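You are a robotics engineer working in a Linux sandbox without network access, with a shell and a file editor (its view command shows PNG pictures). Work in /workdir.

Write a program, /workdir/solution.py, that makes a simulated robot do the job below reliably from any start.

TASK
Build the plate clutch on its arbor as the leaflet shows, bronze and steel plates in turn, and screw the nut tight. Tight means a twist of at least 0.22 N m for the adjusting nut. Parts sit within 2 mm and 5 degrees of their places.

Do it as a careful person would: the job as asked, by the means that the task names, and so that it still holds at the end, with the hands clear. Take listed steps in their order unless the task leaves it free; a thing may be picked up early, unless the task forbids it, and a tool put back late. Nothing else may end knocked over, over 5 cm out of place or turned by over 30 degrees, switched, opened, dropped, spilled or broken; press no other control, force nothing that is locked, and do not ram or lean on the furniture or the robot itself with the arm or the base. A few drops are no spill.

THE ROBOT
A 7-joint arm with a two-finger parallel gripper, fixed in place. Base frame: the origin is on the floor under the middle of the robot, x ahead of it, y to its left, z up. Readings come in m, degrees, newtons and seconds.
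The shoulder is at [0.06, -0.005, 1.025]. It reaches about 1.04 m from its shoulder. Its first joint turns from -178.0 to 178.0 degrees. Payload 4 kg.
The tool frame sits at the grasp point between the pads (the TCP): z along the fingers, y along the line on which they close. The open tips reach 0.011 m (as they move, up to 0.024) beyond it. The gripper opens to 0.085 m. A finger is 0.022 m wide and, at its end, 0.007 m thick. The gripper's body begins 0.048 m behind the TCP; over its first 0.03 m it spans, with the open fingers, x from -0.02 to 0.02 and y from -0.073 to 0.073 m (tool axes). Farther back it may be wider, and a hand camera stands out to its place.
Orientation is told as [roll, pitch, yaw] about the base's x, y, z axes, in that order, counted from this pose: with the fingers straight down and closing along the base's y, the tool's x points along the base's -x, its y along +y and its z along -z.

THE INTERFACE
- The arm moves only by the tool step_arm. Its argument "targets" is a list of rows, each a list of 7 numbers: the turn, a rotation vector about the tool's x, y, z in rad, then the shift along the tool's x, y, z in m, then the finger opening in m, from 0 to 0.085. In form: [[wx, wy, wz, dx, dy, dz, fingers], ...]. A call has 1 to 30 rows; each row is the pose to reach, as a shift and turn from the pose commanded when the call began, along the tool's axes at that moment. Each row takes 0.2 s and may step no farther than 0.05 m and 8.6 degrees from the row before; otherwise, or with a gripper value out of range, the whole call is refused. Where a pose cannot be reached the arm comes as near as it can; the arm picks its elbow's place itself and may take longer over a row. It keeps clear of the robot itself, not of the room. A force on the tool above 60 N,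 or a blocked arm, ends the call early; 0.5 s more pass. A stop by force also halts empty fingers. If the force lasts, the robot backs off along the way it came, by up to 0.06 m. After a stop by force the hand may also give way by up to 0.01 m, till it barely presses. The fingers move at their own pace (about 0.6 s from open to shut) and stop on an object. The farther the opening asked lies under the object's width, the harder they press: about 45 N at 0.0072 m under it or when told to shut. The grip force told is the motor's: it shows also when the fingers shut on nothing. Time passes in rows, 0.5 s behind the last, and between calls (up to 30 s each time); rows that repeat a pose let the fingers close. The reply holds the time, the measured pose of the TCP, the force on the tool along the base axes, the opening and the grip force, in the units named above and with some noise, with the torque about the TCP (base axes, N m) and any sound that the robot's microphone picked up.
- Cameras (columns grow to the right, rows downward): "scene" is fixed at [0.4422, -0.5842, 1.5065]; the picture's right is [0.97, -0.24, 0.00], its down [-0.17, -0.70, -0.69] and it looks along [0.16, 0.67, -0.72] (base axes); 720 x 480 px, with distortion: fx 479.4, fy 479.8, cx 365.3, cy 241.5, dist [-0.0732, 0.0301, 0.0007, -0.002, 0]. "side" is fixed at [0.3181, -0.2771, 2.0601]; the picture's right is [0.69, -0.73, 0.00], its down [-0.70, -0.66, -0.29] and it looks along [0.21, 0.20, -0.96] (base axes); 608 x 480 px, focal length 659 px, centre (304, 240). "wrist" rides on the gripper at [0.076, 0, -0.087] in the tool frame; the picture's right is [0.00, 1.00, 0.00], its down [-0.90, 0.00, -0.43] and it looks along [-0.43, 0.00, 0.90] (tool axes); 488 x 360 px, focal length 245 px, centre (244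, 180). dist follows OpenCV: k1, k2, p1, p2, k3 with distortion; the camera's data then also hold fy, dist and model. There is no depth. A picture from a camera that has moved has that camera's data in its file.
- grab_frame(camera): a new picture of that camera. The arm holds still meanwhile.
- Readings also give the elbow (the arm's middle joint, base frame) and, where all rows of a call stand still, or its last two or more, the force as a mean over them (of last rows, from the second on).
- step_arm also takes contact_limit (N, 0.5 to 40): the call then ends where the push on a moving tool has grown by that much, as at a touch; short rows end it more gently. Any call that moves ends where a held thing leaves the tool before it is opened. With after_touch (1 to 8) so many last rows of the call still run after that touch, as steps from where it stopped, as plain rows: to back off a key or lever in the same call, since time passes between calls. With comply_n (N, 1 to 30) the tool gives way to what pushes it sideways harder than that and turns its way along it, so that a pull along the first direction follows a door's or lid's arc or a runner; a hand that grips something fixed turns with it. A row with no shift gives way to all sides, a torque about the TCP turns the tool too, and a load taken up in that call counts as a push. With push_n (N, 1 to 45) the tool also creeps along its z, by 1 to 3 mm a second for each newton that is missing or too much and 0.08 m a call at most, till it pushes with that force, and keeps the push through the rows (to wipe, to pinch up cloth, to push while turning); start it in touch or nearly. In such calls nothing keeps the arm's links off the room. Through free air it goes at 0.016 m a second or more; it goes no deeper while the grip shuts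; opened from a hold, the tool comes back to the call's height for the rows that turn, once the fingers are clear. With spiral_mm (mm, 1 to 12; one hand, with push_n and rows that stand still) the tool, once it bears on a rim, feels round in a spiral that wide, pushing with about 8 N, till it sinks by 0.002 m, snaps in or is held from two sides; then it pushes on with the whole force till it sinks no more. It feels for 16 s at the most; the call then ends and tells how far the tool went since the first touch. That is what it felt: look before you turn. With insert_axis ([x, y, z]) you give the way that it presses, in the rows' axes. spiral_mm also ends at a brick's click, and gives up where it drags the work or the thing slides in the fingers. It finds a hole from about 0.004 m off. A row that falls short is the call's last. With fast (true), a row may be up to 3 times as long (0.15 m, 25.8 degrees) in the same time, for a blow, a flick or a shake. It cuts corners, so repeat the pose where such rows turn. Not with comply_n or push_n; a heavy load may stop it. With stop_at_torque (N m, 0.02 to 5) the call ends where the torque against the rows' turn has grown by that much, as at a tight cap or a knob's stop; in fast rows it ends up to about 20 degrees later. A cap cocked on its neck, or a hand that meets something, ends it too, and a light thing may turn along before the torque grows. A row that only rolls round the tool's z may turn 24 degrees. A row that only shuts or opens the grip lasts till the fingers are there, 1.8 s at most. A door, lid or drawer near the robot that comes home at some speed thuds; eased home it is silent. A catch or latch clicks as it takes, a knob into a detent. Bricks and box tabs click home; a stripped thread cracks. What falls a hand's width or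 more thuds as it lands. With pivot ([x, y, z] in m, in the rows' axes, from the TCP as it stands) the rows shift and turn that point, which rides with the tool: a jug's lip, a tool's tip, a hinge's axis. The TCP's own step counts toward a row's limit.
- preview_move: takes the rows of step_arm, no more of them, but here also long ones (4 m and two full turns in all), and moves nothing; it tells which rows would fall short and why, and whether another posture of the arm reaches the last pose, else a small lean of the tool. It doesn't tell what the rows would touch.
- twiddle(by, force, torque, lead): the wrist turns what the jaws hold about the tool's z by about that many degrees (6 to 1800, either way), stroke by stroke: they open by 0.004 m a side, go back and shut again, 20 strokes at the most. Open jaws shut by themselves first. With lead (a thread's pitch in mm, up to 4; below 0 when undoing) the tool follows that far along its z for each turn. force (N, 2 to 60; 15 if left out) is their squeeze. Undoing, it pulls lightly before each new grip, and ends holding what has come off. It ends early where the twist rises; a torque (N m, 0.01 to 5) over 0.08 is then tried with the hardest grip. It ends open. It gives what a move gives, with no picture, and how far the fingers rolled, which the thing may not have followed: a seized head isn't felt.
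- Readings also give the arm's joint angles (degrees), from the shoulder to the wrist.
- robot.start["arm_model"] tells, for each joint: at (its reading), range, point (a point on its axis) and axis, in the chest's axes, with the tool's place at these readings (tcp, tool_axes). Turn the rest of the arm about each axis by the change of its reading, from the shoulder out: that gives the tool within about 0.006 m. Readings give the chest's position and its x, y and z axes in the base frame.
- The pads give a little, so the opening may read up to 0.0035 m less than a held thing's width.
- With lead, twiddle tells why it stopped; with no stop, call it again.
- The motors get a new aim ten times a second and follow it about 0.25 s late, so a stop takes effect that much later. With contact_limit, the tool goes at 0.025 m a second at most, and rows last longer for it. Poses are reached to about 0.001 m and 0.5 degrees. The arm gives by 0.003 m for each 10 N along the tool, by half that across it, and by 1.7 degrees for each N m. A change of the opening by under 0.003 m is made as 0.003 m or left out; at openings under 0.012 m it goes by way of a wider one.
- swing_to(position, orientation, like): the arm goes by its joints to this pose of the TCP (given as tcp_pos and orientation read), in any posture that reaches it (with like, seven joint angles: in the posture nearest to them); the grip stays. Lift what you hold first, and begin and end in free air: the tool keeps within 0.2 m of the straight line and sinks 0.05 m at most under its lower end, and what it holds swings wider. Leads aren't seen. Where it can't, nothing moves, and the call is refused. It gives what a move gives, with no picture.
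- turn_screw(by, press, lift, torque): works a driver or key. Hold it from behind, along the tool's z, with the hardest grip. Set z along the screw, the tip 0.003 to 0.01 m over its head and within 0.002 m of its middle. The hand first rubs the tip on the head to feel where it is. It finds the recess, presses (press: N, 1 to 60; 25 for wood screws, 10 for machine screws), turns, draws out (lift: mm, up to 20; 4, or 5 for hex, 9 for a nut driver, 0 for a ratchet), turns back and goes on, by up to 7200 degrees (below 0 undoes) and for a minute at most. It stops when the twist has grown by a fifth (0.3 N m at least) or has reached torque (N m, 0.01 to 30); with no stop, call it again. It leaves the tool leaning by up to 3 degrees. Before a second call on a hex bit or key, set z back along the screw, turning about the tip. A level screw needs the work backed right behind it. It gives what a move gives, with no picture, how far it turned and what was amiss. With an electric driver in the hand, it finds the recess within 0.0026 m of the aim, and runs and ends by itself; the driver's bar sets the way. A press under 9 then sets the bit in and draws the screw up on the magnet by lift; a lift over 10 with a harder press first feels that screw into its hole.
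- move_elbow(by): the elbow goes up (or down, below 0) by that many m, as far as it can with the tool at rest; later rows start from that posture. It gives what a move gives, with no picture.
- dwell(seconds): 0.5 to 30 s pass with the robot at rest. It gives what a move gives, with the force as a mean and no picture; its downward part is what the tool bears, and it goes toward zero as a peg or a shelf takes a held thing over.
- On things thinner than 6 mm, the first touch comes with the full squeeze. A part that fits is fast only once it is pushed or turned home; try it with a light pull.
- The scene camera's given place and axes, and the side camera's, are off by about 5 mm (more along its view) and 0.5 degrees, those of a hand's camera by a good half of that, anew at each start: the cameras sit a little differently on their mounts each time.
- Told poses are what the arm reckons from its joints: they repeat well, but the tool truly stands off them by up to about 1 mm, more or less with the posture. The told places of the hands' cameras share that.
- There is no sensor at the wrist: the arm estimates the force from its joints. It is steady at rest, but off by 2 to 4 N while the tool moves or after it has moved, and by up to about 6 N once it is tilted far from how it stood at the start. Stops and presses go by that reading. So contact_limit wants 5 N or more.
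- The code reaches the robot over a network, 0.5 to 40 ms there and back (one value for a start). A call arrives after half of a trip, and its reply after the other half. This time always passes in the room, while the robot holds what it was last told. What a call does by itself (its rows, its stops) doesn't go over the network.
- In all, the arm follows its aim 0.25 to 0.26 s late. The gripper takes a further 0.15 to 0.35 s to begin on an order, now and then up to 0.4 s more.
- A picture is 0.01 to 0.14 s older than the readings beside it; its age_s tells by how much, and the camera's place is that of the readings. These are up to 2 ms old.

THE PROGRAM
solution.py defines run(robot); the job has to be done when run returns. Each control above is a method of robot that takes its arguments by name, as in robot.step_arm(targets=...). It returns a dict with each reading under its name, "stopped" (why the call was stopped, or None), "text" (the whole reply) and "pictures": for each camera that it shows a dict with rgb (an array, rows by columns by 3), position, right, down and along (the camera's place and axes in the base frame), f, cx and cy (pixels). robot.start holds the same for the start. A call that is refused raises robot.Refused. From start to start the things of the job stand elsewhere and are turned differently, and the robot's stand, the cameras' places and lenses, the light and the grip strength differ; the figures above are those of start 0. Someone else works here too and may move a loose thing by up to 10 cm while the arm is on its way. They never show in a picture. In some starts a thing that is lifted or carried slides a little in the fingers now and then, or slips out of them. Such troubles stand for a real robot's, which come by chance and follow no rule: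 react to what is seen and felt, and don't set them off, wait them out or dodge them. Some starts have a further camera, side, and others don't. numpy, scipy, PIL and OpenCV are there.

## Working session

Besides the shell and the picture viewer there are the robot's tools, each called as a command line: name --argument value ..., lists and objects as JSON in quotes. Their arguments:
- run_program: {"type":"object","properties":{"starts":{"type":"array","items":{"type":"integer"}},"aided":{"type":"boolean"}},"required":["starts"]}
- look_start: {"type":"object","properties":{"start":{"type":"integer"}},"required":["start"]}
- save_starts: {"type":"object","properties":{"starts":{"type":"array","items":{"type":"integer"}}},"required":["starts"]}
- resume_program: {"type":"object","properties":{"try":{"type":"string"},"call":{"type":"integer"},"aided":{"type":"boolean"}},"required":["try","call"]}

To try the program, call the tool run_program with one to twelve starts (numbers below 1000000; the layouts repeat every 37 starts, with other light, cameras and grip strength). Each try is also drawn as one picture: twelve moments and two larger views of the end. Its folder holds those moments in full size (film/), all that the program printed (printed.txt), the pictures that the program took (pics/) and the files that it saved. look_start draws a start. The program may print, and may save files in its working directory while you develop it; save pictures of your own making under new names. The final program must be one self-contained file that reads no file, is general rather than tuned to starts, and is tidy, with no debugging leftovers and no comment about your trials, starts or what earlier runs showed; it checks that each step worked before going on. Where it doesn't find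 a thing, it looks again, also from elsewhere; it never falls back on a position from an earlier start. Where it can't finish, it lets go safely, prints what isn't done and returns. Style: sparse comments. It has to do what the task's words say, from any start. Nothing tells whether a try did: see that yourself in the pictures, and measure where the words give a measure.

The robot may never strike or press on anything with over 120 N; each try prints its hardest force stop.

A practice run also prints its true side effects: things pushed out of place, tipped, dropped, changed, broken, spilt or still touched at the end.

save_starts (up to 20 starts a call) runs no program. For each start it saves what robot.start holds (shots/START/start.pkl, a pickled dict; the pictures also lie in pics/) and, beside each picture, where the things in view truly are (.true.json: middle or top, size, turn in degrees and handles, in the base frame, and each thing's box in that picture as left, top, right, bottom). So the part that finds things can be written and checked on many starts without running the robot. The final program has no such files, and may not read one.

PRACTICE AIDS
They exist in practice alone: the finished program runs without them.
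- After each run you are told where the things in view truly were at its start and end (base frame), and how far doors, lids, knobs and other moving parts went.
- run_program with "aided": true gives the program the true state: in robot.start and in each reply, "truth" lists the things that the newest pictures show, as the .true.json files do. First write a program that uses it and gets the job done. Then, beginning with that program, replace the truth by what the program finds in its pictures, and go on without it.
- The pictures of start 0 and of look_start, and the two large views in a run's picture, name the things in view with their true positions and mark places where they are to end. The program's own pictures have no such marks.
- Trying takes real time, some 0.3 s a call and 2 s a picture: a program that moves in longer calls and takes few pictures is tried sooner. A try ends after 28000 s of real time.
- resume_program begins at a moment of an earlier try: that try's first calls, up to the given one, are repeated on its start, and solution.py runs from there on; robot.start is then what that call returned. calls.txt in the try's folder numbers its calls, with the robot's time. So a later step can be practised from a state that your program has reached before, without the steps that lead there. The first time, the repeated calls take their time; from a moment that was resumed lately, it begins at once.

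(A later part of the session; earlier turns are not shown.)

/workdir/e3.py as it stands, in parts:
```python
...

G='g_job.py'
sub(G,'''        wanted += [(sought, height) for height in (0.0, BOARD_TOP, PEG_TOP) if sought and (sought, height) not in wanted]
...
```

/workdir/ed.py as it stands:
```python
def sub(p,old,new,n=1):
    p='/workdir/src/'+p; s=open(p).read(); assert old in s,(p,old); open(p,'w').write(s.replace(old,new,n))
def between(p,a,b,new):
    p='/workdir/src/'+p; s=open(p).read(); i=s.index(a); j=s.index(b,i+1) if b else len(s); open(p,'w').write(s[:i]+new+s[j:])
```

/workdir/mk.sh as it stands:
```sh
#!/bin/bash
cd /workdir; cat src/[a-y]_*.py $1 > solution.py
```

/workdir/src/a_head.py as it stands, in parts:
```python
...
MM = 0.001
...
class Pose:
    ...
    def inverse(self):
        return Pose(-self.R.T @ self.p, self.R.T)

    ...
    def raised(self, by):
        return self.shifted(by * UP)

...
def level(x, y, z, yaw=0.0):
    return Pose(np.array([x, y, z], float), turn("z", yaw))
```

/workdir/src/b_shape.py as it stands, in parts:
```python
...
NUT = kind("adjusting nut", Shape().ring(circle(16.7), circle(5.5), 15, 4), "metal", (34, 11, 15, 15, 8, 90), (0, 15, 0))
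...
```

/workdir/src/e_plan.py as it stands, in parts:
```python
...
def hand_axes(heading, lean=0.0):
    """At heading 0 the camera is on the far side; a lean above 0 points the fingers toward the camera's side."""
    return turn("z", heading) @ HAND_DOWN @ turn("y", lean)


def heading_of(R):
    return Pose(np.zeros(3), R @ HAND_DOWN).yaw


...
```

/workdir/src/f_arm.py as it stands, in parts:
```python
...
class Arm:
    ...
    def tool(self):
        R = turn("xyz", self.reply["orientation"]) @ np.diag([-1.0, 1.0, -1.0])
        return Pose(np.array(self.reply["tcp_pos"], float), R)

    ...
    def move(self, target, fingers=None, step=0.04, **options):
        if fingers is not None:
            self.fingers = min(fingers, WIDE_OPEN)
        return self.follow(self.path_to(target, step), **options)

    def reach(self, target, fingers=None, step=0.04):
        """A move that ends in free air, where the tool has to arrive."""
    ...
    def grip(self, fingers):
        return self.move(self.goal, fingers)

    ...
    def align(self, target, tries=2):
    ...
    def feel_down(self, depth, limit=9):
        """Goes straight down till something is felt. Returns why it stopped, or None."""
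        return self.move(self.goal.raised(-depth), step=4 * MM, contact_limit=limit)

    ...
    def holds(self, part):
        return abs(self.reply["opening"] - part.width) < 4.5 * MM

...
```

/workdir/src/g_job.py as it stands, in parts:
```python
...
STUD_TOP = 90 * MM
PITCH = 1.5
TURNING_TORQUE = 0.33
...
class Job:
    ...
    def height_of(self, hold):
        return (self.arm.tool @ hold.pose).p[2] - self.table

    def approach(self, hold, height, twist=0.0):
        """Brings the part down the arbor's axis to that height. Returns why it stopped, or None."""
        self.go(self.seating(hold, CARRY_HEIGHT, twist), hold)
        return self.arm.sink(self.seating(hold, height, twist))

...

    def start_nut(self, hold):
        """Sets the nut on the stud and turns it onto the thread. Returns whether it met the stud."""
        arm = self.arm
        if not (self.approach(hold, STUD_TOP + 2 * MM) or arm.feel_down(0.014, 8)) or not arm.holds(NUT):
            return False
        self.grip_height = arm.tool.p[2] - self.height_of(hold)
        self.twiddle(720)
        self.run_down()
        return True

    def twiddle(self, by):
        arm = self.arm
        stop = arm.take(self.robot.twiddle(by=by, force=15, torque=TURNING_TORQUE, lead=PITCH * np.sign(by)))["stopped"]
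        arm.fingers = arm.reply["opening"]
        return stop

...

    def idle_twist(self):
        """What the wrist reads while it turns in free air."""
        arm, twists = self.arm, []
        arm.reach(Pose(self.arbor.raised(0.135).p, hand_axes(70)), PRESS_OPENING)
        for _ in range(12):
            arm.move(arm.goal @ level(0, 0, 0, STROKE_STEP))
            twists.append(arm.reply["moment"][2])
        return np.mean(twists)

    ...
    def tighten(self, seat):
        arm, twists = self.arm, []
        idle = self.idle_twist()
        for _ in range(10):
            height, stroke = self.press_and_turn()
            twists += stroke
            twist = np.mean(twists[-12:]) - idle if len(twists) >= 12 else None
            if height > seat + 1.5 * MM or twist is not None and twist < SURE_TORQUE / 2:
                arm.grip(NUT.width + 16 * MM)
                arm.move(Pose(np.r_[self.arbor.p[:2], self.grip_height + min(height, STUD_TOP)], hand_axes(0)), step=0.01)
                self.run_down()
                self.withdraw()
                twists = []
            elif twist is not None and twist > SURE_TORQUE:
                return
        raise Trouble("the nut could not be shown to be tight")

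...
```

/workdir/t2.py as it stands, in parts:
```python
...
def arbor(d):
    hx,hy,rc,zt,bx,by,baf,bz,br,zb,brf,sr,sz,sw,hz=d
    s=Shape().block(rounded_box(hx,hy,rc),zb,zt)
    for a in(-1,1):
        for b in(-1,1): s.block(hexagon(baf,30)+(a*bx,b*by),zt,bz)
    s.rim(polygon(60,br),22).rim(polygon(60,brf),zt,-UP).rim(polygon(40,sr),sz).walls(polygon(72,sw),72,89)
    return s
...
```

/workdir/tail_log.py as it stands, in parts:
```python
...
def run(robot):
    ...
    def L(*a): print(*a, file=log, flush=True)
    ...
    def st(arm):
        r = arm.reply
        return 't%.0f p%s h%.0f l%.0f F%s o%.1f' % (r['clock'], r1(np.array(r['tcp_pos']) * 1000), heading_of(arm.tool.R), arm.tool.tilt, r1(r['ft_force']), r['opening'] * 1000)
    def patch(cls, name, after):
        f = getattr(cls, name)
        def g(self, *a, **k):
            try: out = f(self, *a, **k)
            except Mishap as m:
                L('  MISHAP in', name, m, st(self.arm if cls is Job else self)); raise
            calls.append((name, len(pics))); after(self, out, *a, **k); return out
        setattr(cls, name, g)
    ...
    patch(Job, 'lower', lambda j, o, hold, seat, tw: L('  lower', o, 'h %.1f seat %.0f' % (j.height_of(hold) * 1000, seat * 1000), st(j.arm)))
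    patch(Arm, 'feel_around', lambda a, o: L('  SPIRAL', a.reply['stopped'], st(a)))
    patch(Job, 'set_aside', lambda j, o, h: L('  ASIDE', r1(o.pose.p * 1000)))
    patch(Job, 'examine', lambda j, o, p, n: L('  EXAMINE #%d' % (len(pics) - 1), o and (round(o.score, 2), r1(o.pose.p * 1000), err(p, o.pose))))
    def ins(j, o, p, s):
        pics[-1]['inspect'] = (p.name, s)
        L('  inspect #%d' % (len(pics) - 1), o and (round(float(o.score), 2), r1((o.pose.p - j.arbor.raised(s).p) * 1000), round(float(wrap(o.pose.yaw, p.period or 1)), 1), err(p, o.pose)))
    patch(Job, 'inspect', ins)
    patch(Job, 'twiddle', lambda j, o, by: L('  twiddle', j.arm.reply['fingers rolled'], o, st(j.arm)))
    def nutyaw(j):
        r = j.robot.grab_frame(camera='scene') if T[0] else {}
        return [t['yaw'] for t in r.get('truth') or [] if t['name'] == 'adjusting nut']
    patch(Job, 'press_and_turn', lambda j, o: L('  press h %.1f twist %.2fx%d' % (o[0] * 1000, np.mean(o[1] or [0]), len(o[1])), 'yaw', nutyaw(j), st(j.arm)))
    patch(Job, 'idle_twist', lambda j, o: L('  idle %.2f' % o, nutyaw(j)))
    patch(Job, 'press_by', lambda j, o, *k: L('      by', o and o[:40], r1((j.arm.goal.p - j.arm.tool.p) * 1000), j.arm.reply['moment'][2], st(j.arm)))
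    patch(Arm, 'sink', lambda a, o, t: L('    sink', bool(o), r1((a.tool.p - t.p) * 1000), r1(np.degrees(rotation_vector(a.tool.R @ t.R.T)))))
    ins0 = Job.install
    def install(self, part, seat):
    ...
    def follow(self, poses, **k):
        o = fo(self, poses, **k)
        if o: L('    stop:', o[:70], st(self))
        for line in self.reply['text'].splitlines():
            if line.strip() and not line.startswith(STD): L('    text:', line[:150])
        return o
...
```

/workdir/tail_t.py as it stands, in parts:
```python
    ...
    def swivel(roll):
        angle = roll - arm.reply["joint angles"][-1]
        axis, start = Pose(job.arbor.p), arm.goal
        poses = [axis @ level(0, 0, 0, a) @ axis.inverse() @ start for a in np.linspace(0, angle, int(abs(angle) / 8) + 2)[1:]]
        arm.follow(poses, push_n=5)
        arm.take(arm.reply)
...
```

```bash
cd /workdir && python3 - <<'EOF'
exec(open('ed.py').read())
between('g_job.py','    def start_nut(self, hold):','    def idle_twist(self):','''    def swivel(self, angle):
        """Turns the held nut about the stud while bearing lightly on it."""
        arm, axis = self.arm, Pose(self.arbor.p)
        angles = np.linspace(0, angle, abs(angle) // 8 + 2)[1:]
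        arm.follow([axis @ level(0, 0, 0, a) @ axis.inverse() @ arm.goal for a in angles], push_n=5)
        arm.take(arm.reply)

    def start_nut(self, hold):
        """Sets the nut on the stud and screws it on. Returns whether its thread took, as shown by a light pull."""
        arm = self.arm
        if not (self.approach(hold, STUD_TOP + 2 * MM) or arm.feel_down(0.014, 8)) or not arm.holds(NUT):
            return False
        self.grip_height = arm.tool.p[2] - self.height_of(hold)
        self.swivel(150)
        self.swivel(-310)
        if not (arm.move(arm.goal.raised(0.012), step=MM, contact_limit=8) and arm.holds(NUT)):
            return False
        self.run_down(self.height_of(hold))
        return True

    def run_down(self, height):
        """Twiddles the nut, whose underside is at that height, till its twist rises."""
        arm = self.arm
        arm.grip(NUT.width + 16 * MM)
        z = self.grip_height + height
        for _ in range(5):
            arm.align(Pose(np.r_[self.arbor.p[:2], z], hand_axes(0)))
            stop = arm.take(self.robot.twiddle(by=1800, force=15, torque=TURNING_TORQUE, lead=PITCH))["stopped"]
            arm.fingers, z = arm.reply["opening"], arm.tool.p[2]
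            if stop:
                return

''')
sub('g_job.py','''                arm.grip(NUT.width + 16 * MM)
                arm.move(Pose(np.r_[self.arbor.p[:2], self.grip_height + min(height, STUD_TOP)], hand_axes(0)), step=0.01)
                self.run_down()
''','''                self.run_down(min(height, STUD_TOP))
''')
s=open('tail_log.py').read()
s=s.replace("""    patch(Job, 'twiddle', lambda j, o, by: L('  twiddle', j.arm.reply['fingers rolled'], o, st(j.arm)))
""","""    tk = Arm.take
    def take(self, r):
        o = tk(self, r)
        if 'fingers rolled' in r: L('  twiddle', r['fingers rolled'], r['stopped'], st(self))
        return o
    Arm.take = take
    patch(Job, 'swivel', lambda j, o, a: L('      by swivel', j.arm.reply['stopped'], st(j.arm)))
    patch(Job, 'start_nut', lambda j, o, a: o or L('  START FAILED', st(j.arm)))
""")
open('tail_log.py','w').write(s)
EOF
./mk.sh tail_log.py; python3 -c "import solution"
```

```text
(no output)
```

run_program --starts '[22,24,25,26,27,28,29,30]' --aided true

```text
start 22: the program ran to its end; ended at 659 s after 490 calls; force stops 0; side effects: none; picture: runs/030_start22/film.png
truly, at the start (base frame, m): clutch washer middle [0.488, 0.28, 0.761], turned -90.0 degrees; clutch drum middle [0.463, 0.193, 0.762], turned -38.0 degrees; clutch hub middle [0.651, -0.065, 0.756], turned -10.0 degrees; bronze clutch plate middle [0.58, 0.3, 0.761], turned -90.0 degrees; steel clutch plate middle [0.58, -0.19, 0.761], turned -73.0 degrees; bronze clutch plate middle [0.58, 0.208, 0.761], turned -68.0 degrees; steel clutch plate middle [0.58, -0.275, 0.761], turned -39.0 degrees; bronze clutch plate middle [0.672, 0.3, 0.761], turned -46.0 degrees; steel clutch plate middle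 [0.67, -0.19, 0.761], turned -5.0 degrees; bronze clutch plate middle [0.672, 0.208, 0.761], turned -24.0 degrees; pressure plate middle [0.735, -0.238, 0.745], turned 173.0 degrees; thrust collar middle [0.67, -0.275, 0.761], turned -90.0 degrees; adjusting nut middle [0.542, -0.117, 0.747], turned -169.0 degrees
truly, at the end (base frame, m): clutch washer middle [0.625, 0.01, 0.764], turned -91.0 degrees; clutch drum middle [0.625, 0.01, 0.788], turned 0.0 degrees; clutch hub middle [0.625, 0.01, 0.794], turned 30.0 degrees; bronze clutch plate middle [0.625, 0.011, 0.788], turned -91.0 degrees; steel clutch plate middle [0.625, 0.01, 0.784], turned -90.0 degrees; bronze clutch plate middle [0.625, 0.009, 0.78], turned -90.0 degrees; steel clutch plate middle [0.625, 0.01, 0.792], turned -31.0 degrees; bronze clutch plate middle [0.626, 0.01, 0.804], turned -90.0 degrees; steel clutch plate middle [0.625, 0.01, 0.8], turned -31.0 degrees; bronze clutch plate middle [0.625, 0.01, 0.796], turned -90.0 degrees; pressure plate middle [0.626, 0.01, 0.811], turned 150.0 degrees; thrust collar middle [0.625, 0.01, 0.818], turned -90.0 degrees; adjusting nut middle [0.625, 0.01, 0.828], turned 71.0 degrees; clutch leaflet middle [0.88, 0.076, 0.873], turned -82.0 degrees
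The clutch is built and its nut is tight.

start 24: the program ran to its end; ended at 788 s after 552 calls; force stops 0; side effects: none; picture: runs/030_start24/film.png
truly, at the start (base frame, m): clutch washer middle [0.538, 0.23, 0.761], turned -90.0 degrees; clutch drum middle [0.76, -0.072, 0.762], turned 53.0 degrees; clutch hub middle [0.639, 0.031, 0.756], turned 171.0 degrees; bronze clutch plate middle [0.63, 0.25, 0.761], turned -90.0 degrees; steel clutch plate middle [0.63, -0.24, 0.761], turned -73.0 degrees; bronze clutch plate middle [0.63, 0.158, 0.761], turned -68.0 degrees; steel clutch plate middle [0.63, -0.325, 0.761], turned -39.0 degrees; bronze clutch plate middle [0.722, 0.25, 0.761], turned -46.0 degrees; steel clutch plate middle [0.72, -0.24, 0.761], turned -5.0 degrees; bronze clutch plate middle [0.722, 0.158, 0.761], turned -24.0 degrees; pressure plate middle [0.714, -0.426, 0.745], turned -116.0 degrees; thrust collar middle [0.72, -0.325, 0.761], turned -90.0 degrees; adjusting nut middle [0.488, -0.17, 0.747], turned -13.0 degrees
truly, at the end (base frame, m): clutch washer middle [0.675, -0.04, 0.764], turned -92.0 degrees; clutch drum middle [0.675, -0.04, 0.788], turned -5.0 degrees; clutch hub middle [0.675, -0.04, 0.794], turned -155.0 degrees; bronze clutch plate middle [0.675, -0.041, 0.788], turned -95.0 degrees; steel clutch plate middle [0.675, -0.04, 0.784], turned -95.0 degrees; bronze clutch plate middle [0.675, -0.041, 0.78], turned -95.0 degrees; steel clutch plate middle [0.675, -0.04, 0.792], turned -35.0 degrees; bronze clutch plate middle [0.675, -0.04, 0.804], turned -96.0 degrees; steel clutch plate middle [0.675, -0.04, 0.8], turned -36.0 degrees; bronze clutch plate middle [0.675, -0.04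, 0.796], turned -5.0 degrees; pressure plate middle [0.675, -0.04, 0.811], turned -38.0 degrees; thrust collar middle [0.675, -0.039, 0.818], turned -116.0 degrees; adjusting nut middle [0.675, -0.04, 0.828], turned -82.0 degrees; clutch leaflet middle [0.939, -0.116, 0.873], turned -91.0 degrees
adjusting nut: it slipped out of the fingers
The clutch is built and its nut is tight.

start 25: the program ran to its end; ended at 724 s after 517 calls; force stops 0; side effects: none; picture: runs/030_start25/film.png
truly, at the start (base frame, m): clutch washer middle [0.538, 0.13, 0.761], turned -90.0 degrees; clutch drum middle [0.539, -0.357, 0.762], turned -66.0 degrees; clutch hub middle [0.534, -0.06, 0.756], turned 9.0 degrees; bronze clutch plate middle [0.63, 0.15, 0.761], turned -90.0 degrees; steel clutch plate middle [0.63, -0.34, 0.761], turned -73.0 degrees; bronze clutch plate middle [0.63, 0.058, 0.761], turned -68.0 degrees; steel clutch plate middle [0.63, -0.425, 0.761], turned -39.0 degrees; bronze clutch plate middle [0.722, 0.15, 0.761], turned -46.0 degrees; steel clutch plate middle [0.72, -0.34, 0.761], turned -5.0 degrees; bronze clutch plate middle [0.722, 0.058, 0.761], turned -24.0 degrees; pressure plate middle [0.738, -0.196, 0.745], turned 164.0 degrees; thrust collar middle [0.72, -0.425, 0.761], turned -90.0 degrees; adjusting nut middle [0.637, -0.209, 0.747], turned 30.0 degrees
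truly, at the end (base frame, m): clutch washer middle [0.675, -0.14, 0.764], turned -92.0 degrees; clutch drum middle [0.675, -0.14, 0.788], turned -93.0 degrees; clutch hub middle [0.675, -0.14, 0.794], turned 25.0 degrees; bronze clutch plate middle [0.676, -0.14, 0.788], turned -94.0 degrees; steel clutch plate middle [0.675, -0.14, 0.784], turned -94.0 degrees; bronze clutch plate middle [0.676, -0.14, 0.78], turned -94.0 degrees; steel clutch plate middle [0.675, -0.14, 0.792], turned -34.0 degrees; bronze clutch plate middle [0.675, -0.14, 0.804], turned -95.0 degrees; steel clutch plate middle [0.675, -0.14, 0.8], turned 25.0 degrees; bronze clutch plate middle [0.675, -0.14, 0.796], turned -4.0 degrees; pressure plate middle [0.675, -0.14, 0.811], turned -159.0 degrees; thrust collar middle [0.675, -0.14, 0.819], turned -131.0 degrees; adjusting nut middle [0.675, -0.14, 0.828], turned -140.0 degrees; clutch leaflet middle [0.974, -0.069, 0.873], turned -76.0 degrees
bronze plate: it slipped out of the fingers
The clutch is built and its nut is tight.

start 26: the program ran to its end; ended at 687 s after 495 calls; force stops 0; side effects: none; picture: runs/030_start26/film.png
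truly, at the start (base frame, m): clutch washer middle [0.488, 0.23, 0.761], turned -90.0 degrees; clutch drum middle [0.709, -0.014, 0.762], turned 38.0 degrees; clutch hub middle [0.724, -0.145, 0.756], turned -141.0 degrees; bronze clutch plate middle [0.58, 0.25, 0.761], turned -90.0 degrees; steel clutch plate middle [0.58, -0.24, 0.761], turned -73.0 degrees; bronze clutch plate middle [0.58, 0.158, 0.761], turned -68.0 degrees; steel clutch plate middle [0.58, -0.325, 0.761], turned -39.0 degrees; bronze clutch plate middle [0.672, 0.25, 0.761], turned -46.0 degrees; steel clutch plate middle [0.67, -0.24, 0.761], turned -5.0 degrees; bronze clutch plate middle [0.672, 0.158, 0.761], turned -24.0 degrees; pressure plate middle [0.584, 0.067, 0.745], turned 111.0 degrees; thrust collar middle [0.67, -0.325, 0.761], turned -90.0 degrees; adjusting nut middle [0.738, -0.273, 0.747], turned -21.0 degrees
truly, at the end (base frame, m): clutch washer middle [0.625, -0.04, 0.764], turned -92.0 degrees; clutch drum middle [0.625, -0.04, 0.788], turned 88.0 degrees; clutch hub middle [0.625, -0.04, 0.794], turned -93.0 degrees; bronze clutch plate middle [0.625, -0.04, 0.788], turned -93.0 degrees; steel clutch plate middle [0.625, -0.04, 0.784], turned -93.0 degrees; bronze clutch plate middle [0.625, -0.039, 0.78], turned -92.0 degrees; steel clutch plate middle [0.625, -0.04, 0.792], turned -35.0 degrees; bronze clutch plate middle [0.625, -0.04, 0.804], turned -93.0 degrees; steel clutch plate middle [0.625, -0.04, 0.8], turned -35.0 degrees; bronze clutch plate middle [0.625, -0.041, 0.796], turned -3.0 degrees; pressure plate middle [0.625, -0.04, 0.811], turned 86.0 degrees; thrust collar middle [0.625, -0.041, 0.818], turned -13.0 degrees; adjusting nut middle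 [0.625, -0.04, 0.828], turned -112.0 degrees; clutch leaflet middle [0.917, -0.083, 0.873], turned -83.0 degrees
The clutch is built and its nut is tight.

start 27: the program ran to its end; ended at 766 s after 580 calls; force stops 0; side effects: none; picture: runs/030_start27/film.png
truly, at the start (base frame, m): clutch washer middle [0.538, 0.33, 0.761], turned -90.0 degrees; clutch drum middle [0.787, 0.072, 0.762], turned -72.0 degrees; clutch hub middle [0.804, 0.178, 0.756], turned -104.0 degrees; bronze clutch plate middle [0.63, 0.35, 0.761], turned -90.0 degrees; steel clutch plate middle [0.63, -0.14, 0.761], turned -73.0 degrees; bronze clutch plate middle [0.63, 0.258, 0.761], turned -68.0 degrees; steel clutch plate middle [0.63, -0.225, 0.761], turned -39.0 degrees; bronze clutch plate middle [0.722, 0.35, 0.761], turned -46.0 degrees; steel clutch plate middle [0.72, -0.14, 0.761], turned -5.0 degrees; bronze clutch plate middle [0.722, 0.258, 0.761], turned -24.0 degrees; pressure plate middle [0.598, 0.041, 0.745], turned -61.0 degrees; thrust collar middle [0.72, -0.225, 0.761], turned -90.0 degrees; adjusting nut middle [0.532, -0.195, 0.747], turned -43.0 degrees
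truly, at the end (base frame, m): clutch washer middle [0.675, 0.06, 0.764], turned -89.0 degrees; clutch drum middle [0.675, 0.06, 0.788], turned -91.0 degrees; clutch hub middle [0.675, 0.06, 0.794], turned -90.0 degrees; bronze clutch plate middle [0.675, 0.059, 0.788], turned -90.0 degrees; steel clutch plate middle [0.675, 0.06, 0.784], turned -88.0 degrees; bronze clutch plate middle [0.676, 0.06, 0.78], turned -90.0 degrees; steel clutch plate middle [0.675, 0.06, 0.792], turned -29.0 degrees; bronze clutch plate middle [0.675, 0.059, 0.804], turned -91.0 degrees; steel clutch plate middle [0.675, 0.06, 0.8], turned -31.0 degrees; bronze clutch plate middle [0.676, 0.06, 0.796], turned 0.0 degrees; pressure plate middle [0.676, 0.06, 0.811], turned -90.0 degrees; thrust collar middle [0.675, 0.06, 0.818], turned -90.0 degrees; adjusting nut middle [0.675, 0.06, 0.828], turned -156.0 degrees; clutch leaflet middle [0.96, -0.015, 0.873], turned -89.0 degrees
The clutch is built and its nut is tight.

start 28: the program ran to its end; ended at 712 s after 499 calls; force stops 0; side effects: none; picture: runs/030_start28/film.png
truly, at the start (base frame, m): clutch washer middle [0.538, 0.33, 0.761], turned -90.0 degrees; clutch drum middle [0.568, 0.019, 0.762], turned 57.0 degrees; clutch hub middle [0.531, 0.389, 0.756], turned -151.0 degrees; bronze clutch plate middle [0.63, 0.35, 0.761], turned -90.0 degrees; steel clutch plate middle [0.63, -0.14, 0.761], turned -73.0 degrees; bronze clutch plate middle [0.63, 0.258, 0.761], turned -68.0 degrees; steel clutch plate middle [0.63, -0.225, 0.761], turned -39.0 degrees; bronze clutch plate middle [0.722, 0.35, 0.761], turned -46.0 degrees; steel clutch plate middle [0.72, -0.14, 0.761], turned -5.0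 degrees; bronze clutch plate middle [0.722, 0.258, 0.761], turned -24.0 degrees; pressure plate middle [0.51, -0.135, 0.745], turned 153.0 degrees; thrust collar middle [0.72, -0.225, 0.761], turned -90.0 degrees; adjusting nut middle [0.743, -0.029, 0.747], turned 133.0 degrees
truly, at the end (base frame, m): clutch washer middle [0.675, 0.06, 0.764], turned -94.0 degrees; clutch drum middle [0.675, 0.06, 0.788], turned 84.0 degrees; clutch hub middle [0.675, 0.06, 0.794], turned -155.0 degrees; bronze clutch plate middle [0.675, 0.059, 0.788], turned -97.0 degrees; steel clutch plate middle [0.675, 0.06, 0.784], turned -97.0 degrees; bronze clutch plate middle [0.676, 0.06, 0.78], turned -96.0 degrees; steel clutch plate middle [0.675, 0.06, 0.792], turned -37.0 degrees; bronze clutch plate middle [0.675, 0.06, 0.804], turned -98.0 degrees; steel clutch plate middle [0.675, 0.06, 0.8], turned -38.0 degrees; bronze clutch plate middle [0.675, 0.06, 0.796], turned -8.0 degrees; pressure plate middle [0.675, 0.06, 0.811], turned 141.0 degrees; thrust collar middle [0.675, 0.061, 0.818], turned -86.0 degrees; adjusting nut middle [0.675, 0.06, 0.828], turned 17.0 degrees; clutch leaflet middle [0.969, 0.111, 0.873], turned -91.0 degrees
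The clutch is built and its nut is tight.

start 29: the program ran to its end; ended at 849 s after 568 calls; force stops 0; side effects: none; picture: runs/030_start29/film.png
truly, at the start (base frame, m): clutch washer middle [0.588, 0.33, 0.761], turned -90.0 degrees; clutch drum middle [0.616, 0.047, 0.762], turned 32.0 degrees; clutch hub middle [0.62, 0.174, 0.756], turned 143.0 degrees; bronze clutch plate middle [0.68, 0.35, 0.761], turned -90.0 degrees; steel clutch plate middle [0.68, -0.14, 0.761], turned -73.0 degrees; bronze clutch plate middle [0.68, 0.258, 0.761], turned -68.0 degrees; steel clutch plate middle [0.68, -0.225, 0.761], turned -39.0 degrees; bronze clutch plate middle [0.772, 0.35, 0.761], turned -46.0 degrees; steel clutch plate middle [0.77, -0.14, 0.761], turned -5.0 degrees; bronze clutch plate middle [0.772, 0.258, 0.761], turned -24.0 degrees; pressure plate middle [0.764, -0.018, 0.745], turned 121.0 degrees; thrust collar middle [0.77, -0.225, 0.761], turned -90.0 degrees; adjusting nut middle [0.701, -0.303, 0.747], turned -124.0 degrees
truly, at the end (base frame, m): clutch washer middle [0.725, 0.06, 0.764], turned -94.0 degrees; clutch drum middle [0.725, 0.06, 0.788], turned 86.0 degrees; clutch hub middle [0.725, 0.06, 0.794], turned 145.0 degrees; bronze clutch plate middle [0.725, 0.06, 0.788], turned -95.0 degrees; steel clutch plate middle [0.725, 0.06, 0.784], turned -95.0 degrees; bronze clutch plate middle [0.726, 0.06, 0.78], turned -94.0 degrees; steel clutch plate middle [0.725, 0.06, 0.792], turned -36.0 degrees; bronze clutch plate middle [0.725, 0.06, 0.803], turned -96.0 degrees; steel clutch plate middle [0.725, 0.06, 0.799], turned 24.0 degrees; bronze clutch plate middle [0.725, 0.06, 0.796], turned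 -5.0 degrees; pressure plate middle [0.725, 0.06, 0.811], turned -159.0 degrees; thrust collar middle [0.725, 0.061, 0.818], turned -144.0 degrees; adjusting nut middle [0.725, 0.06, 0.828], turned 56.0 degrees; clutch leaflet middle [1.034, 0.098, 0.873], turned -94.0 degrees
steel plate: it slipped out of the fingers
adjusting nut: it slipped out of the fingers
The clutch is built and its nut is tight.

start 30: the program ran to its end; ended at 685 s after 516 calls; force stops 0; side effects: none; picture: runs/030_start30/film.png
truly, at the start (base frame, m): clutch washer middle [0.488, 0.28, 0.761], turned -90.0 degrees; clutch drum middle [0.476, -0.101, 0.762], turned -10.0 degrees; clutch hub middle [0.548, -0.124, 0.756], turned 150.0 degrees; bronze clutch plate middle [0.58, 0.3, 0.761], turned -90.0 degrees; steel clutch plate middle [0.58, -0.19, 0.761], turned -73.0 degrees; bronze clutch plate middle [0.58, 0.208, 0.761], turned -68.0 degrees; steel clutch plate middle [0.58, -0.275, 0.761], turned -39.0 degrees; bronze clutch plate middle [0.672, 0.3, 0.761], turned -46.0 degrees; steel clutch plate middle [0.67, -0.19, 0.761], turned -5.0 degrees; bronze clutch plate middle [0.672, 0.208, 0.761], turned -24.0 degrees; pressure plate middle [0.479, -0.288, 0.745], turned 18.0 degrees; thrust collar middle [0.67, -0.275, 0.761], turned -90.0 degrees; adjusting nut middle [0.478, -0.22, 0.747], turned -108.0 degrees
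truly, at the end (base frame, m): clutch washer middle [0.625, 0.01, 0.764], turned -90.0 degrees; clutch drum middle [0.625, 0.01, 0.788], turned 0.0 degrees; clutch hub middle [0.625, 0.01, 0.794], turned 150.0 degrees; bronze clutch plate middle [0.625, 0.01, 0.788], turned -90.0 degrees; steel clutch plate middle [0.625, 0.01, 0.784], turned -90.0 degrees; bronze clutch plate middle [0.625, 0.009, 0.78], turned -90.0 degrees; steel clutch plate middle [0.625, 0.01, 0.792], turned -30.0 degrees; bronze clutch plate middle [0.625, 0.01, 0.804], turned -91.0 degrees; steel clutch plate middle [0.625, 0.01, 0.8], turned -31.0 degrees; bronze clutch plate middle [0.625, 0.01, 0.796], turned -1.0 degrees; pressure plate middle [0.625, 0.01, 0.811], turned -30.0 degrees; thrust collar middle [0.625, 0.01, 0.818], turned -91.0 degrees; adjusting nut middle [0.625, 0.01, 0.828], turned 133.0 degrees; clutch leaflet middle [0.933, 0.056, 0.873], turned -80.0 degrees
The clutch is built and its nut is tight.
```

```bash
cd /workdir; python3 lg.py 030; grep -h swivel runs/030_*/log.txt | cut -c1-150
```

```text
== 030_start22
washer sink False [-0.4, -0.8, 0.4] [0.0, -0.5, -0.1]
hub sink False [0.1, -1.0, -0.4] [-0.1, -0.1, 0.1]
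steel  sink False [-0.8, 0.1, -0.3] [-0.2, -0.3, 0.0]
grip 35.1 twiddle 910.0 666.0! press idle -0.01 [76.0] 80.6/0.34x4/[76.0] 80.6/0.42x6/[72.0] 80.4/0.43x6/[71.0]
== 030_start24
bronze grip #22 score 0.85  moved [-2.6, 0.2, -0.0] [0.1, -0.0, 3.5] err [0.2, 0.1, -2.0] yaw 0.6 tilt 0.2/1
bronze sink False [-0.4, -0.9, -0.4] [0.1, 0.0, -0.2]
steel  grip #37 score 0.79  moved [-0.3, 0.0, -0.1] [0.0, -0.2, -0.2] err [0.2, 0.5, -2.2] yaw 0.6 tilt 0.3/1
pressu ASIDE [567.5, -33.7, 739.0]
pressu sink False [-0.2, 1.5, -1.3] [-0.0, 0.1, 0.2]
adjust ASIDE [567.5, -33.7, 739.0]
adjust stop:  row 3: the held thing left the tool 504 p[565.9, -36.1, 786.6] h0 l0 F[-2.5, 1.3, -1.6] o0.0
adjust MISHAP in pick it slipped out of the fingers t504 p[565.9, -36.1, 786.6] h0 l0 F[-2.5, 1.3, -1.6] o0.0
survey 57 0.7390000000000001 [675.5, -39.7, 739.0] 5
adjust EXAMINE #58 ( (0.82), [566.0, -35.7, 739.0], 'err [1.0, 0.3, -0.5] yaw 0.0 tilt 0.0/0')
grip 26.0 twiddle 886.0 681.0! press idle 0.13 [-79.0] 80.6/0.42x6/[-81.0] 80.4/0.45x5/[-81.0] 80.5/0.49x5/[-82.0]
== 030_start25
survey 12 0.7399000000000001 [674.4, -139.8, 739.9 14
washer sink False [-0.0, 1.1, -0.6] [-0.0, -0.0, -0.1]
bronze stop:  row 1: the held thing left the tool 160 p[629.1, 59.0, 808.0] h22 l0 F[-0.7, 1.7, 0.3] o2.8
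bronze MISHAP in pick it slipped out of the fingers t160 p[629.1, 59.0, 808.0] h22 l0 F[-0.7, 1.7, 0.3] o2.8
survey 28 0.7399000000000001 [674.4, -139.8, 739.9 10
bronze EXAMINE #29 ( (0.76), [630.0, 58.2, 758.9], 'err [-1.0, 0.2, -0.1] yaw 0.2 tilt 0.0/0')
bronze sink False [-0.2, 0.9, 0.4] [0.0, -0.0, 0.1]
steel  grip #40 score 0.79  moved [4.4, -0.0, 0.0] [0.0, 0.1, -0.2] err [-0.2, 0.4, -0.1] yaw 0.1 tilt 0.3/0
steel  ASIDE [566.4, -133.8, 739.9]
grip 42.0 twiddle 910.0 599.0! press idle 0.00 [-131.0] 80.5/0.35x7/[-139.0] 80.5/0.32x6/[-140.0]
== 030_start26
washer sink False [0.1, 0.9, -0.2] [0.3, -0.0, -0.2]
adjust ASIDE [517.7, -33.0, 739.4]
grip 40.9 twiddle 910.0 609.0! press idle 0.08 [-107.0] 80.7/0.37x2/[-112.0] 80.5/0.39x5/[-112.0] 80.7/0.36x5/[-112.0]
== 030_start27
drum SPIRAL  row 3: it sank and bears again, or is held from two sides 115 p[673.0, 58.4, 791.5] h45 l15 F[-0.7, -0.4, -1.1] o58.1
hub ASIDE [590.6, 162.5, 739.9]
grip 26.5 twiddle 900.0 650.0! press idle -0.08 [-148.0] 80.7/0.00x0/[-148.0] 80.7/0.00x0/[-151.0] 80.8/0.17x6/[-156.0] 80.8/0.15x3/[-156.0] 80.7/0.21x2/[-156.0] 80.6/0.00x0/[-156.0] 80.7/0.21x4/[-156.0] 80.6/0.16x5/[-156.0]
== 030_start28
bronze sink False [0.4, 0.8, 0.1] [0.2, -0.1, -0.1]
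grip 30.8 twiddle 540.0 720.0 176.0! press idle -0.23 [26.0] 80.7/0.00x0/[26.0] 80.4/0.15x5/[26.0] 80.5/0.16x4/[18.0] 80.7/0.21x4/[17.0]
== 030_start29
washer grip #13 score 0.68  moved [2.6, -0.4, -0.0] [-0.0, -0.1, -0.0] err [0.9, 0.5, -0.9] yaw 0.0 tilt 0.3/2
drum grip #16 score 0.70  moved [0.5, -0.4, 0.1] [0.0, 0.1, -0.0] err [0.4, 1.3, -1.6] yaw 0.0 tilt 0.4/0
hub sink False [0.9, -0.1, 0.4] [-0.2, 0.3, -0.1]
bronze grip #22 score 0.79  moved [-0.2, -0.5, 0.0] [-0.1, 0.0, 0.1] err [0.4, 0.3, -1.6] yaw 0.3 tilt 0.2/1
bronze inspect #23 (0.32, [0.4, 0.3, 0.0], 0.0, 'err [0.8, 1.3, -1.3] yaw 0.0 tilt 0.0/0')
steel  grip #25 score 0.78  moved [-1.5, -0.7, 0.0] [0.1, -0.0, -1.6] err [0.5, 0.9, -1.6] yaw 1.0 tilt 0.4/2
steel  stop:  row 4: the held thing left the tool 309 p[769.7, -138.1, 856.1] h25 l6 F[-0.8, 1.1, -1.8] o2.3
steel  MISHAP in pick it slipped out of the fingers t309 p[769.7, -138.1, 856.1] h25 l6 F[-0.8, 1.1, -1.8] o2.3
survey 43 0.7387 [725.4, 61.0, 738.7] 0.0 [('ste', 5
steel  EXAMINE #44 ( (0.78), [770.0, -139.8, 754.6], 'err [0.0, 0.2, -4.4] yaw -0.2 tilt 0.0/0')
steel  grip #46 score 0.80  moved [-3.4, -0.5, -1.8] [0.0, -0.2, 0.3] err [0.8, 0.6, -1.5] yaw 0.4 tilt 0.2/0
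steel  ASIDE [617.4, 67.0, 738.7]
bronze grip #51 score 0.70  moved [-1.1, -0.6, 0.0] [0.0, 0.0, 0.4] err [1.1, 0.9, -2.0] yaw -0.4 tilt 0.3/1
bronze sink False [-0.8, -0.3, 0.1] [0.3, -0.2, 0.3]
thrust grip #57 score 0.60  moved [-2.7, -0.4, 0.0] [0.0, 0.0, 0.0] err [1.6, 0.3, -0.9] yaw 0.0 tilt 0.1/1
adjust stop:  row 9: the held thing left the tool 506 p[629.2, 12.4, 866.2] h7 l3 F[-2.5, -0.3, 0.5] o0.0
adjust text: heard: thud
adjust MISHAP in set_aside it slipped out of the fingers t506 p[629.2, 12.4, 866.2] h7 l3 F[-2.5, -0.3, 0.5] o0.0
survey 66 0.7387 [725.4, 61.0, 738.7] 0.0 [('adj', 2
adjust EXAMINE #67 ( (0.78), [644.4, -54.7, 738.7], 'err [1.4, 0.3, -0.8] yaw 0.0 tilt 0.0/0')
adjust grip #69 score 0.70  moved [-0.4, -0.4, -0.0] [-0.0, -0.0, 0.0] err [0.6, 1.3, -2.2] yaw 0.0 tilt 0.2/1
grip 23.8 twiddle 711.0 711.0 377.0! press idle -0.06 [56.0] 80.7/0.18x4/[56.0] 80.7/0.21x4/[56.0] 80.8/0.27x4/[56.0]
== 030_start30
washer grip #13 score 0.81  moved [0.3, 0.4, -0.0] [-0.0, -0.1, 0.0] err [-0.8, -1.0, -2.3] yaw 0.0 tilt 0.3/0
drum grip #16 score 0.68  moved [-0.2, 0.5, -0.0] [0.0, -0.1, -0.4] err [-0.3, -1.8, -2.2] yaw 0.5 tilt 0.2/0
hub grip #19 score 0.45  moved [-0.1, 0.0, -0.0] [0.0, 0.0, 0.1] err [-0.2, -0.7, -1.7] yaw 0.1 tilt 0.3/0
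hub SPIRAL  row 3: it sank and bears again, or is held from two sides 141 p[623.5, 8.6, 814.3] h0 l1 F[0.0, 2.2, 1.5] o22.0
steel  grip #25 score 0.84  moved [-1.0, 0.4, -0.1] [-0.0, -0.1, -2.7] err [-0.8, -1.2, -2.2] yaw -0.2 tilt 0.5/1
bronze grip #28 score 0.75  moved [0.8, 0.2, 0.0] [-0.0, 0.0, 0.5] err [-0.0, -0.9, -2.0] yaw -0.5 tilt 0.2/0
steel  grip #31 score 0.78  moved [0.2, 0.3, -0.0] [-0.1, -0.0, -0.2] err [0.1, -1.7, -1.1] yaw 0.1 tilt 0.3/1
steel  sink False [-0.2, -1.0, 0.4] [-0.0, 0.1, -0.1]
bronze sink False [0.7, 0.8, -0.1] [0.5, 0.3, 0.1]
steel  grip #37 score 0.82  moved [-0.3, 0.2, -0.0] [0.0, -0.0, -0.6] err [0.1, -1.2, -1.9] yaw 0.3 tilt 0.3/1
thrust sink False [0.7, 0.8, 0.9] [0.1, 0.0, 0.2]
adjust grip #49 score 0.70  moved [0.3, 0.4, -0.0] [-0.0, -0.0, 0.0] err [0.1, -1.9, -1.4] yaw 0.0 tilt 0.2/0
grip 25.1 twiddle 910.0 634.0?634.0 it turns too hard, or the strokes slip, at about 0.29  press idle -0.00 [151.0] 80.6/0.25x7/[135.0] 80.5/0.25x5/[134.0] 80.6/0.19x5/[133.0] 80.6/0.29x5/[133.0] 80.6/0.31x5/[133.0]
sink sd [0.33 0.42 0.45 0.18 0.19 0.2 ] mean [-0.01  0.06 -0.09 -0.    0.02  0.01]
      by swivel None t437 p[624.7, 10.1, 850.8] h149 l0 F[-1.4, -0.4, 5.0] o33.9
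      by swivel None t446 p[624.8, 9.8, 849.5] h-160 l0 F[-1.9, -1.6, 2.5] o33.9
      by swivel None t552 p[675.0, -39.9, 847.9] h150 l0 F[-3.2, -1.4, 3.3] o33.5
      by swivel None t562 p[674.7, -40.1, 846.5] h-159 l1 F[-2.2, 1.1, 3.8] o33.5
      by swivel None t505 p[674.1, -139.6, 849.6] h149 l1 F[0.1, 2.2, 3.5] o33.6
      by swivel None t515 p[674.1, -140.2, 848.4] h-160 l1 F[-0.4, 1.6, 4.6] o33.6
      by swivel None t463 p[624.7, -39.2, 850.7] h149 l0 F[-0.8, -0.1, 2.9] o34.0
      by swivel None t473 p[624.7, -39.6, 849.1] h-160 l1 F[-5.1, -1.2, 5.6] o33.6
      by swivel None t477 p[675.6, 60.6, 850.2] h149 l0 F[-0.4, 1.6, 4.2] o33.7
      by swivel None t486 p[675.6, 60.6, 848.6] h-160 l0 F[2.0, 2.4, 2.8] o33.7
      by swivel None t442 p[675.4, 59.1, 847.0] h149 l0 F[-0.6, -2.9, 2.6] o33.5
      by swivel None t452 p[675.6, 59.7, 845.6] h-160 l0 F[-0.9, -1.6, 2.7] o33.5
      by swivel None t557 p[725.1, 60.3, 846.4] h150 l0 F[-3.9, -1.6, 2.2] o33.5
      by swivel None t566 p[724.9, 60.5, 844.9] h-160 l1 F[-4.9, -0.7, 5.0] o33.5
      by swivel None t432 p[624.2, 9.4, 849.7] h150 l0 F[2.2, 0.5, 5.2] o34.0
      by swivel None t442 p[624.2, 8.6, 848.9] h-160 l0 F[3.2, 1.2, 1.6] o34.0
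```

```bash
cd /workdir && sed -n '/idle/,$p' runs/030_start27/log.txt | cut -c1-150 | head -70; grep -h "ASIDE" -B3 runs/030_start2[46]/log.txt | cut -c1-170
```

```text
  idle -0.08 [-148.0]
    sink False [0.1, 0.8, -0.1] [0.1, 0.0, 0.2]
    stop: stopped in row 3: the force on the tool changed by as much as was aske t648 p[674.4, 60.7, 860.1] h20 l0 F[-0.8, 1.1, 1.0] o20.1
      by None [0.0, -0.8, -22.2] 0.14 t651 p[674.4, 60.7, 860.0] h20 l0 F[-11.4, 0.6, 31.0] o20.4
    stop: stopped in row 1: the held thing left the tool; the commanded pose is  t652 p[676.2, 59.5, 859.9] h20 l0 F[-2.5, -0.1, 3.6] o19.7
      by stopped in row 1: the held thing left th [0.0, 0.0, 0.0] -0.16 t652 p[676.2, 59.5, 859.9] h20 l0 F[-2.5, -0.1, 3.6] o19.7
  press h 80.7 twist 0.00x0 yaw [-148.0] t653 p[676.4, 61.2, 874.0] h20 l0 F[-0.9, 0.8, 0.3] o19.7
    sink False [0.0, -0.3, -0.6] [-0.2, -0.1, 0.0]
    stop: stopped in row 3: the force on the tool changed by as much as was aske t659 p[674.8, 60.2, 860.1] h20 l0 F[-0.7, -0.2, 1.5] o19.7
      by None [-0.7, -0.2, -21.7] -0.04 t660 p[674.9, 59.7, 859.9] h20 l0 F[-10.5, -1.0, 31.3] o20.7
      by None [-5.6, -1.8, -28.7] -0.08 t662 p[674.3, 60.3, 859.9] h20 l1 F[-3.7, 0.5, 39.5] o21.8
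      by None [-7.0, -2.0, -30.2] -0.07 t662 p[674.0, 60.3, 860.0] h20 l1 F[-1.5, 0.7, 39.9] o21.8
      by None [-7.3, -2.1, -30.1] -0.06 t663 p[674.0, 60.4, 860.0] h20 l1 F[-1.6, 0.6, 39.9] o21.8
      by None [-7.7, -1.9, -30.2] -0.2 t664 p[674.0, 60.1, 860.2] h20 l1 F[0.7, -0.1, 39.8] o20.4
      by None [-6.2, -1.5, -30.0] 0.17 t665 p[673.5, 60.2, 860.0] h16 l1 F[-2.4, 1.3, 40.7] o20.7
    stop: stopped in row 1: the held thing left the tool; the commanded pose is  t666 p[673.6, 60.6, 860.1] h13 l1 F[-2.4, 0.6, 5.5] o19.0
      by stopped in row 1: the held thing left th [0.0, 0.0, 0.0] 0.0 t666 p[673.6, 60.6, 860.1] h13 l1 F[-2.4, 0.6, 5.5] o19.0
  press h 80.7 twist 0.00x0 yaw [-151.0] t667 p[674.3, 61.0, 874.4] h12 l1 F[-0.2, 1.2, 0.1] o19.0
    sink False [-0.2, 0.5, -0.8] [-0.0, -0.2, 0.4]
    stop: stopped in row 3: the force on the tool changed by as much as was aske t674 p[674.5, 61.1, 860.2] h20 l0 F[-0.2, 0.6, 1.6] o19.0
      by None [0.2, 0.1, -21.8] -0.11 t675 p[674.6, 60.7, 860.1] h20 l1 F[-10.8, -1.2, 31.9] o20.1
      by None [-4.4, -1.4, -28.6] -0.1 t676 p[674.2, 61.0, 860.1] h20 l1 F[-6.0, 0.5, 40.7] o20.1
      by None [-6.3, -1.9, -30.3] -0.19 t677 p[673.7, 61.2, 860.2] h20 l2 F[-2.5, 1.1, 40.4] o20.4
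      by None [-6.6, -1.8, -30.2] -0.22 t678 p[673.7, 61.2, 860.2] h20 l2 F[-2.5, 1.1, 40.3] o20.4
      by None [-6.9, -1.7, -30.2] -0.17 t678 p[673.7, 61.2, 860.2] h20 l2 F[-2.5, 1.1, 40.3] o20.4
      by None [-6.1, -1.7, -30.1] 0.18 t679 p[674.1, 60.6, 859.9] h17 l1 F[-4.6, 2.1, 41.0] o20.4
      by None [-5.6, -1.8, -30.5] 0.23 t680 p[674.3, 60.7, 859.9] h13 l1 F[-6.1, 0.4, 42.8] o20.4
      by None [-5.4, -1.5, -30.6] 0.31 t681 p[674.5, 60.3, 860.0] h9 l1 F[-6.7, 1.4, 42.5] o20.4
      by None [-5.6, -0.9, -30.6] 0.36 t681 p[675.0, 59.9, 860.0] h5 l1 F[-4.6, 0.6, 42.9] o20.7
      by None [-6.4, 0.4, -30.1] 0.05 t682 p[675.6, 59.3, 859.7] h1 l2 F[-3.9, 0.0, 40.9] o20.7
      by None [-7.9, 2.4, -30.2] 0.22 t683 p[676.4, 58.4, 859.7] h-3 l2 F[-1.2, -1.8, 39.1] o20.7
      by None [-9.5, 3.7, -29.9] -0.14 t684 p[677.2, 58.8, 860.1] h-7 l2 F[2.0, -3.2, 39.0] o20.7
  press h 80.8 twist 0.17x6 yaw [-156.0] t686 p[677.2, 57.9, 875.1] h-8 l2 F[0.5, 1.7, 1.5] o18.7
    sink False [0.1, -0.7, -0.0] [-0.2, -0.4, -0.4]
    stop: stopped in row 3: the force on the tool changed by as much as was aske t692 p[674.2, 59.8, 860.2] h20 l0 F[-0.5, -0.6, 1.1] o19.0
      by None [-0.5, -0.6, -22.0] -0.14 t694 p[674.3, 59.5, 860.1] h20 l1 F[-11.5, -2.2, 31.3] o19.7
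      by None [-6.0, -2.6, -28.9] -0.16 t695 p[673.8, 59.8, 860.1] h20 l2 F[-4.2, -0.5, 39.5] o20.4
      by None [-7.7, -3.2, -29.8] -0.16 t696 p[673.7, 59.8, 860.1] h20 l2 F[-2.3, 0.0, 40.1] o20.4
      by None [-8.3, -3.4, -29.7] -0.17 t696 p[673.7, 59.7, 860.1] h20 l2 F[-1.4, 0.9, 39.9] o20.4
      by None [-8.2, -3.4, -29.4] -0.32 t697 p[673.5, 59.8, 859.8] h20 l2 F[0.9, 0.9, 38.2] o20.4
      by None [-6.6, -2.1, -30.2] 0.37 t698 p[673.4, 59.4, 859.8] h16 l2 F[-3.4, 1.0, 42.2] o20.4
      by None [-6.2, -0.7, -30.5] 0.19 t698 p[674.3, 59.1, 859.8] h12 l2 F[-6.4, -1.1, 41.9] o20.7
      by None [-6.4, 0.2, -30.5] 0.09 t699 p[675.0, 59.6, 859.8] h8 l2 F[-5.9, -1.9, 41.3] o21.1
      by None [-7.4, 1.7, -30.5] 0.17 t700 p[675.9, 59.0, 860.0] h4 l2 F[-3.5, -3.7, 39.5] o21.1
    stop: stopped in row 1: the held thing left the tool; the commanded pose is  t701 p[676.5, 58.3, 860.6] h0 l2 F[-3.4, 0.4, 4.2] o18.7
      by stopped in row 1: the held thing left th [0.0, 0.0, 0.0] -0.05 t701 p[676.5, 58.3, 860.6] h0 l2 F[-3.4, 0.4, 4.2] o18.7
  press h 80.8 twist 0.15x3 yaw [-156.0] t702 p[677.6, 58.9, 873.6] h0 l2 F[0.0, 1.4, 0.4] o19.0
    sink False [0.0, -0.7, -1.7] [0.1, -0.4, 0.4]
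    stop: stopped in row 3: the force on the tool changed by as much as was aske t708 p[675.0, 59.8, 860.2] h20 l0 F[-1.5, 0.4, 2.1] o19.0
      by None [-0.5, 0.3, -21.7] -0.09 t710 p[674.9, 59.6, 860.1] h20 l1 F[-10.7, -1.6, 32.2] o19.7
      by None [-5.0, -1.2, -28.3] -0.11 t711 p[674.3, 60.1, 859.9] h20 l2 F[-5.0, 0.8, 40.9] o20.4
      by None [-7.0, -1.1, -30.1] -0.07 t712 p[674.1, 60.3, 859.9] h20 l2 F[-1.9, 0.4, 40.9] o20.7
      by None [-7.2, -1.1, -30.1] -0.1 t713 p[674.1, 60.4, 859.9] h20 l2 F[-2.0, 0.5, 40.6] o21.1
      by None [-7.3, -0.9, -30.1] -0.09 t713 p[674.1, 60.4, 859.9] h20 l2 F[-1.9, 0.4, 40.7] o21.1
      by None [-6.9, -0.4, -30.2] -0.08 t714 p[674.5, 60.0, 859.8] h17 l2 F[-2.0, -1.7, 40.5] o20.7
      by None [-7.0, -0.2, -30.4] 0.16 t715 p[675.1, 60.3, 859.9] h13 l2 F[-3.1, -0.7, 41.0] o21.1
      by None [-8.1, 0.6, -30.2] 0.26 t716 p[676.1, 59.7, 859.9] h9 l2 F[-0.9, -1.8, 39.6] o21.1
    stop: stopped in row 1: the held thing left the tool; the commanded pose is  t717 p[677.4, 58.2, 860.5] h5 l2 F[-2.8, 0.3, 3.4] o18.7
      by stopped in row 1: the held thing left th [0.0, 0.0, 0.0] 0.08 t717 p[677.4, 58.2, 860.5] h5 l2 F[-2.8, 0.3, 3.4] o18.7
  press h 80.7 twist 0.21x2 yaw [-156.0] t718 p[677.5, 59.7, 873.9] h4 l2 F[-1.0, 0.0, 0.3] o19.0
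    sink False [0.2, 1.0, -1.2] [-0.1, 0.1, 0.1]
    stop: stopped in row 3: the force on the tool changed by as much as was aske t724 p[674.9, 61.1, 860.0] h20 l0 F[-0.3, 1.2, 2.2] o18.7
      by None [-0.2, 0.9, -22.2] 0.09 t726 p[674.9, 61.1, 859.9] h20 l0 F[-9.5, -0.6, 31.8] o19.7
      by None [-4.7, 0.1, -29.7] 0.07 t727 p[674.5, 61.9, 859.8] h20 l1 F[-6.4, -0.9, 41.7] o20.7
      by None [-7.3, -0.1, -30.1] 0.2 t728 p[674.3, 62.0, 859.8] h20 l1 F[-2.3, -0.6, 40.8] o21.1
      by None [-7.6, -0.2, -30.0] 0.22 t728 p[674.2, 62.1, 859.8] h20 l2 F[-0.6, -1.0, 40.2] o21.1
      by None [-7.2, -0.3, -30.1] 0.19 t729 p[674.2, 62.0, 859.8] h20 l2 F[-2.0, -0.7, 40.4] o21.1
    stop: stopped in row 1: the held thing left the tool; the commanded pose is  t730 p[675.1, 60.4, 860.2] h17 l1 F[-2.9, -0.8, 5.1] o19.0
      by stopped in row 1: the held thing left th [0.0, 0.0, 0.0] -0.07 t730 p[675.1, 60.4, 860.2] h17 l1 F[-2.9, -0.8, 5.1] o19.0
  press h 80.6 twist 0.00x0 yaw [-156.0] t731 p[675.3, 60.9, 874.1] h17 l1 F[-0.3, 0.3, -0.5] o19.0
INSTALL pressure plate
pressure plate #42 score 0.74 grip 25.8 t383 p[714.1, -421.2, 864.1] h-86 l24 F[-2.8, -0.3, -1.8] o45.2
    stop: stopped in row 27: the force on the tool changed by as much as was ask t395 p[564.2, -34.0, 764.8] h0 l24 F[-1.6, -0.5, -1.4] o45.2
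  ASIDE [567.5, -33.7, 739.0]
--
INSTALL adjusting nut
adjusting nut #49 score 0.94 grip 25.7 t477 p[485.5, -165.6, 867.5] h-45 l30 F[-2.2, 0.4, -2.2] o34.1
    stop: stopped in row 27: the force on the tool changed by as much as was ask t486 p[561.0, -33.7, 766.5] h0 l30 F[-2.0, 1.0, -0.4] o34.1
  ASIDE [567.5, -33.7, 739.0]
--
INSTALL adjusting nut
adjusting nut #48 score 0.84 grip 41.2 t422 p[738.8, -272.8, 867.0] h-30 l6 F[-1.9, -0.2, -0.6] o33.6
    stop: stopped in row 27: the force on the tool changed by as much as was ask t433 p[518.0, -33.0, 766.9] h0 l6 F[-1.3, 0.0, -1.0] o33.6
  ASIDE [517.7, -33.0, 739.4]
```

```bash
cd /workdir && tail -2 runs/030_start25/calls.txt; tail -2 runs/030_start29/calls.txt; cat > tail_t.py <<'EOF'

def run(robot):
    job = Job(robot); arm = job.arm
    r = robot.grab_frame(camera='wrist')
    c = [t['centre'] for t in r['truth'] if t['name']=='adjusting nut'][0]
    def nut():
        r = robot.grab_frame(camera='wrist')
        return [t['yaw'] for t in r['truth'] if t['name']=='adjusting nut']
    arm.reach(Pose(np.array([c[0], c[1], 0.9]), hand_axes(0)), 0.05)
    arm.align(Pose(np.array([c[0], c[1], 0.8475]), hand_axes(0)))
    arm.grip(0)
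    def go(n, a):
        out = []
        for k in range(n):
            arm.move(arm.goal @ level(0, 0, 0, a))
            out.append('%.0f/%s/%.2f' % (heading_of(arm.tool.R), nut()[0], arm.reply['moment'][2]))
        print(' '.join(out))
    go(8, 3)
    go(14, -6)
    go(36, 3)
    arm.grip(.05)
EOF
./mk.sh tail_t.py
```

```text
516 722.1 s grab_frame
517 723.5 s step_arm
567 847.6 s grab_frame
568 849.1 s step_arm
```

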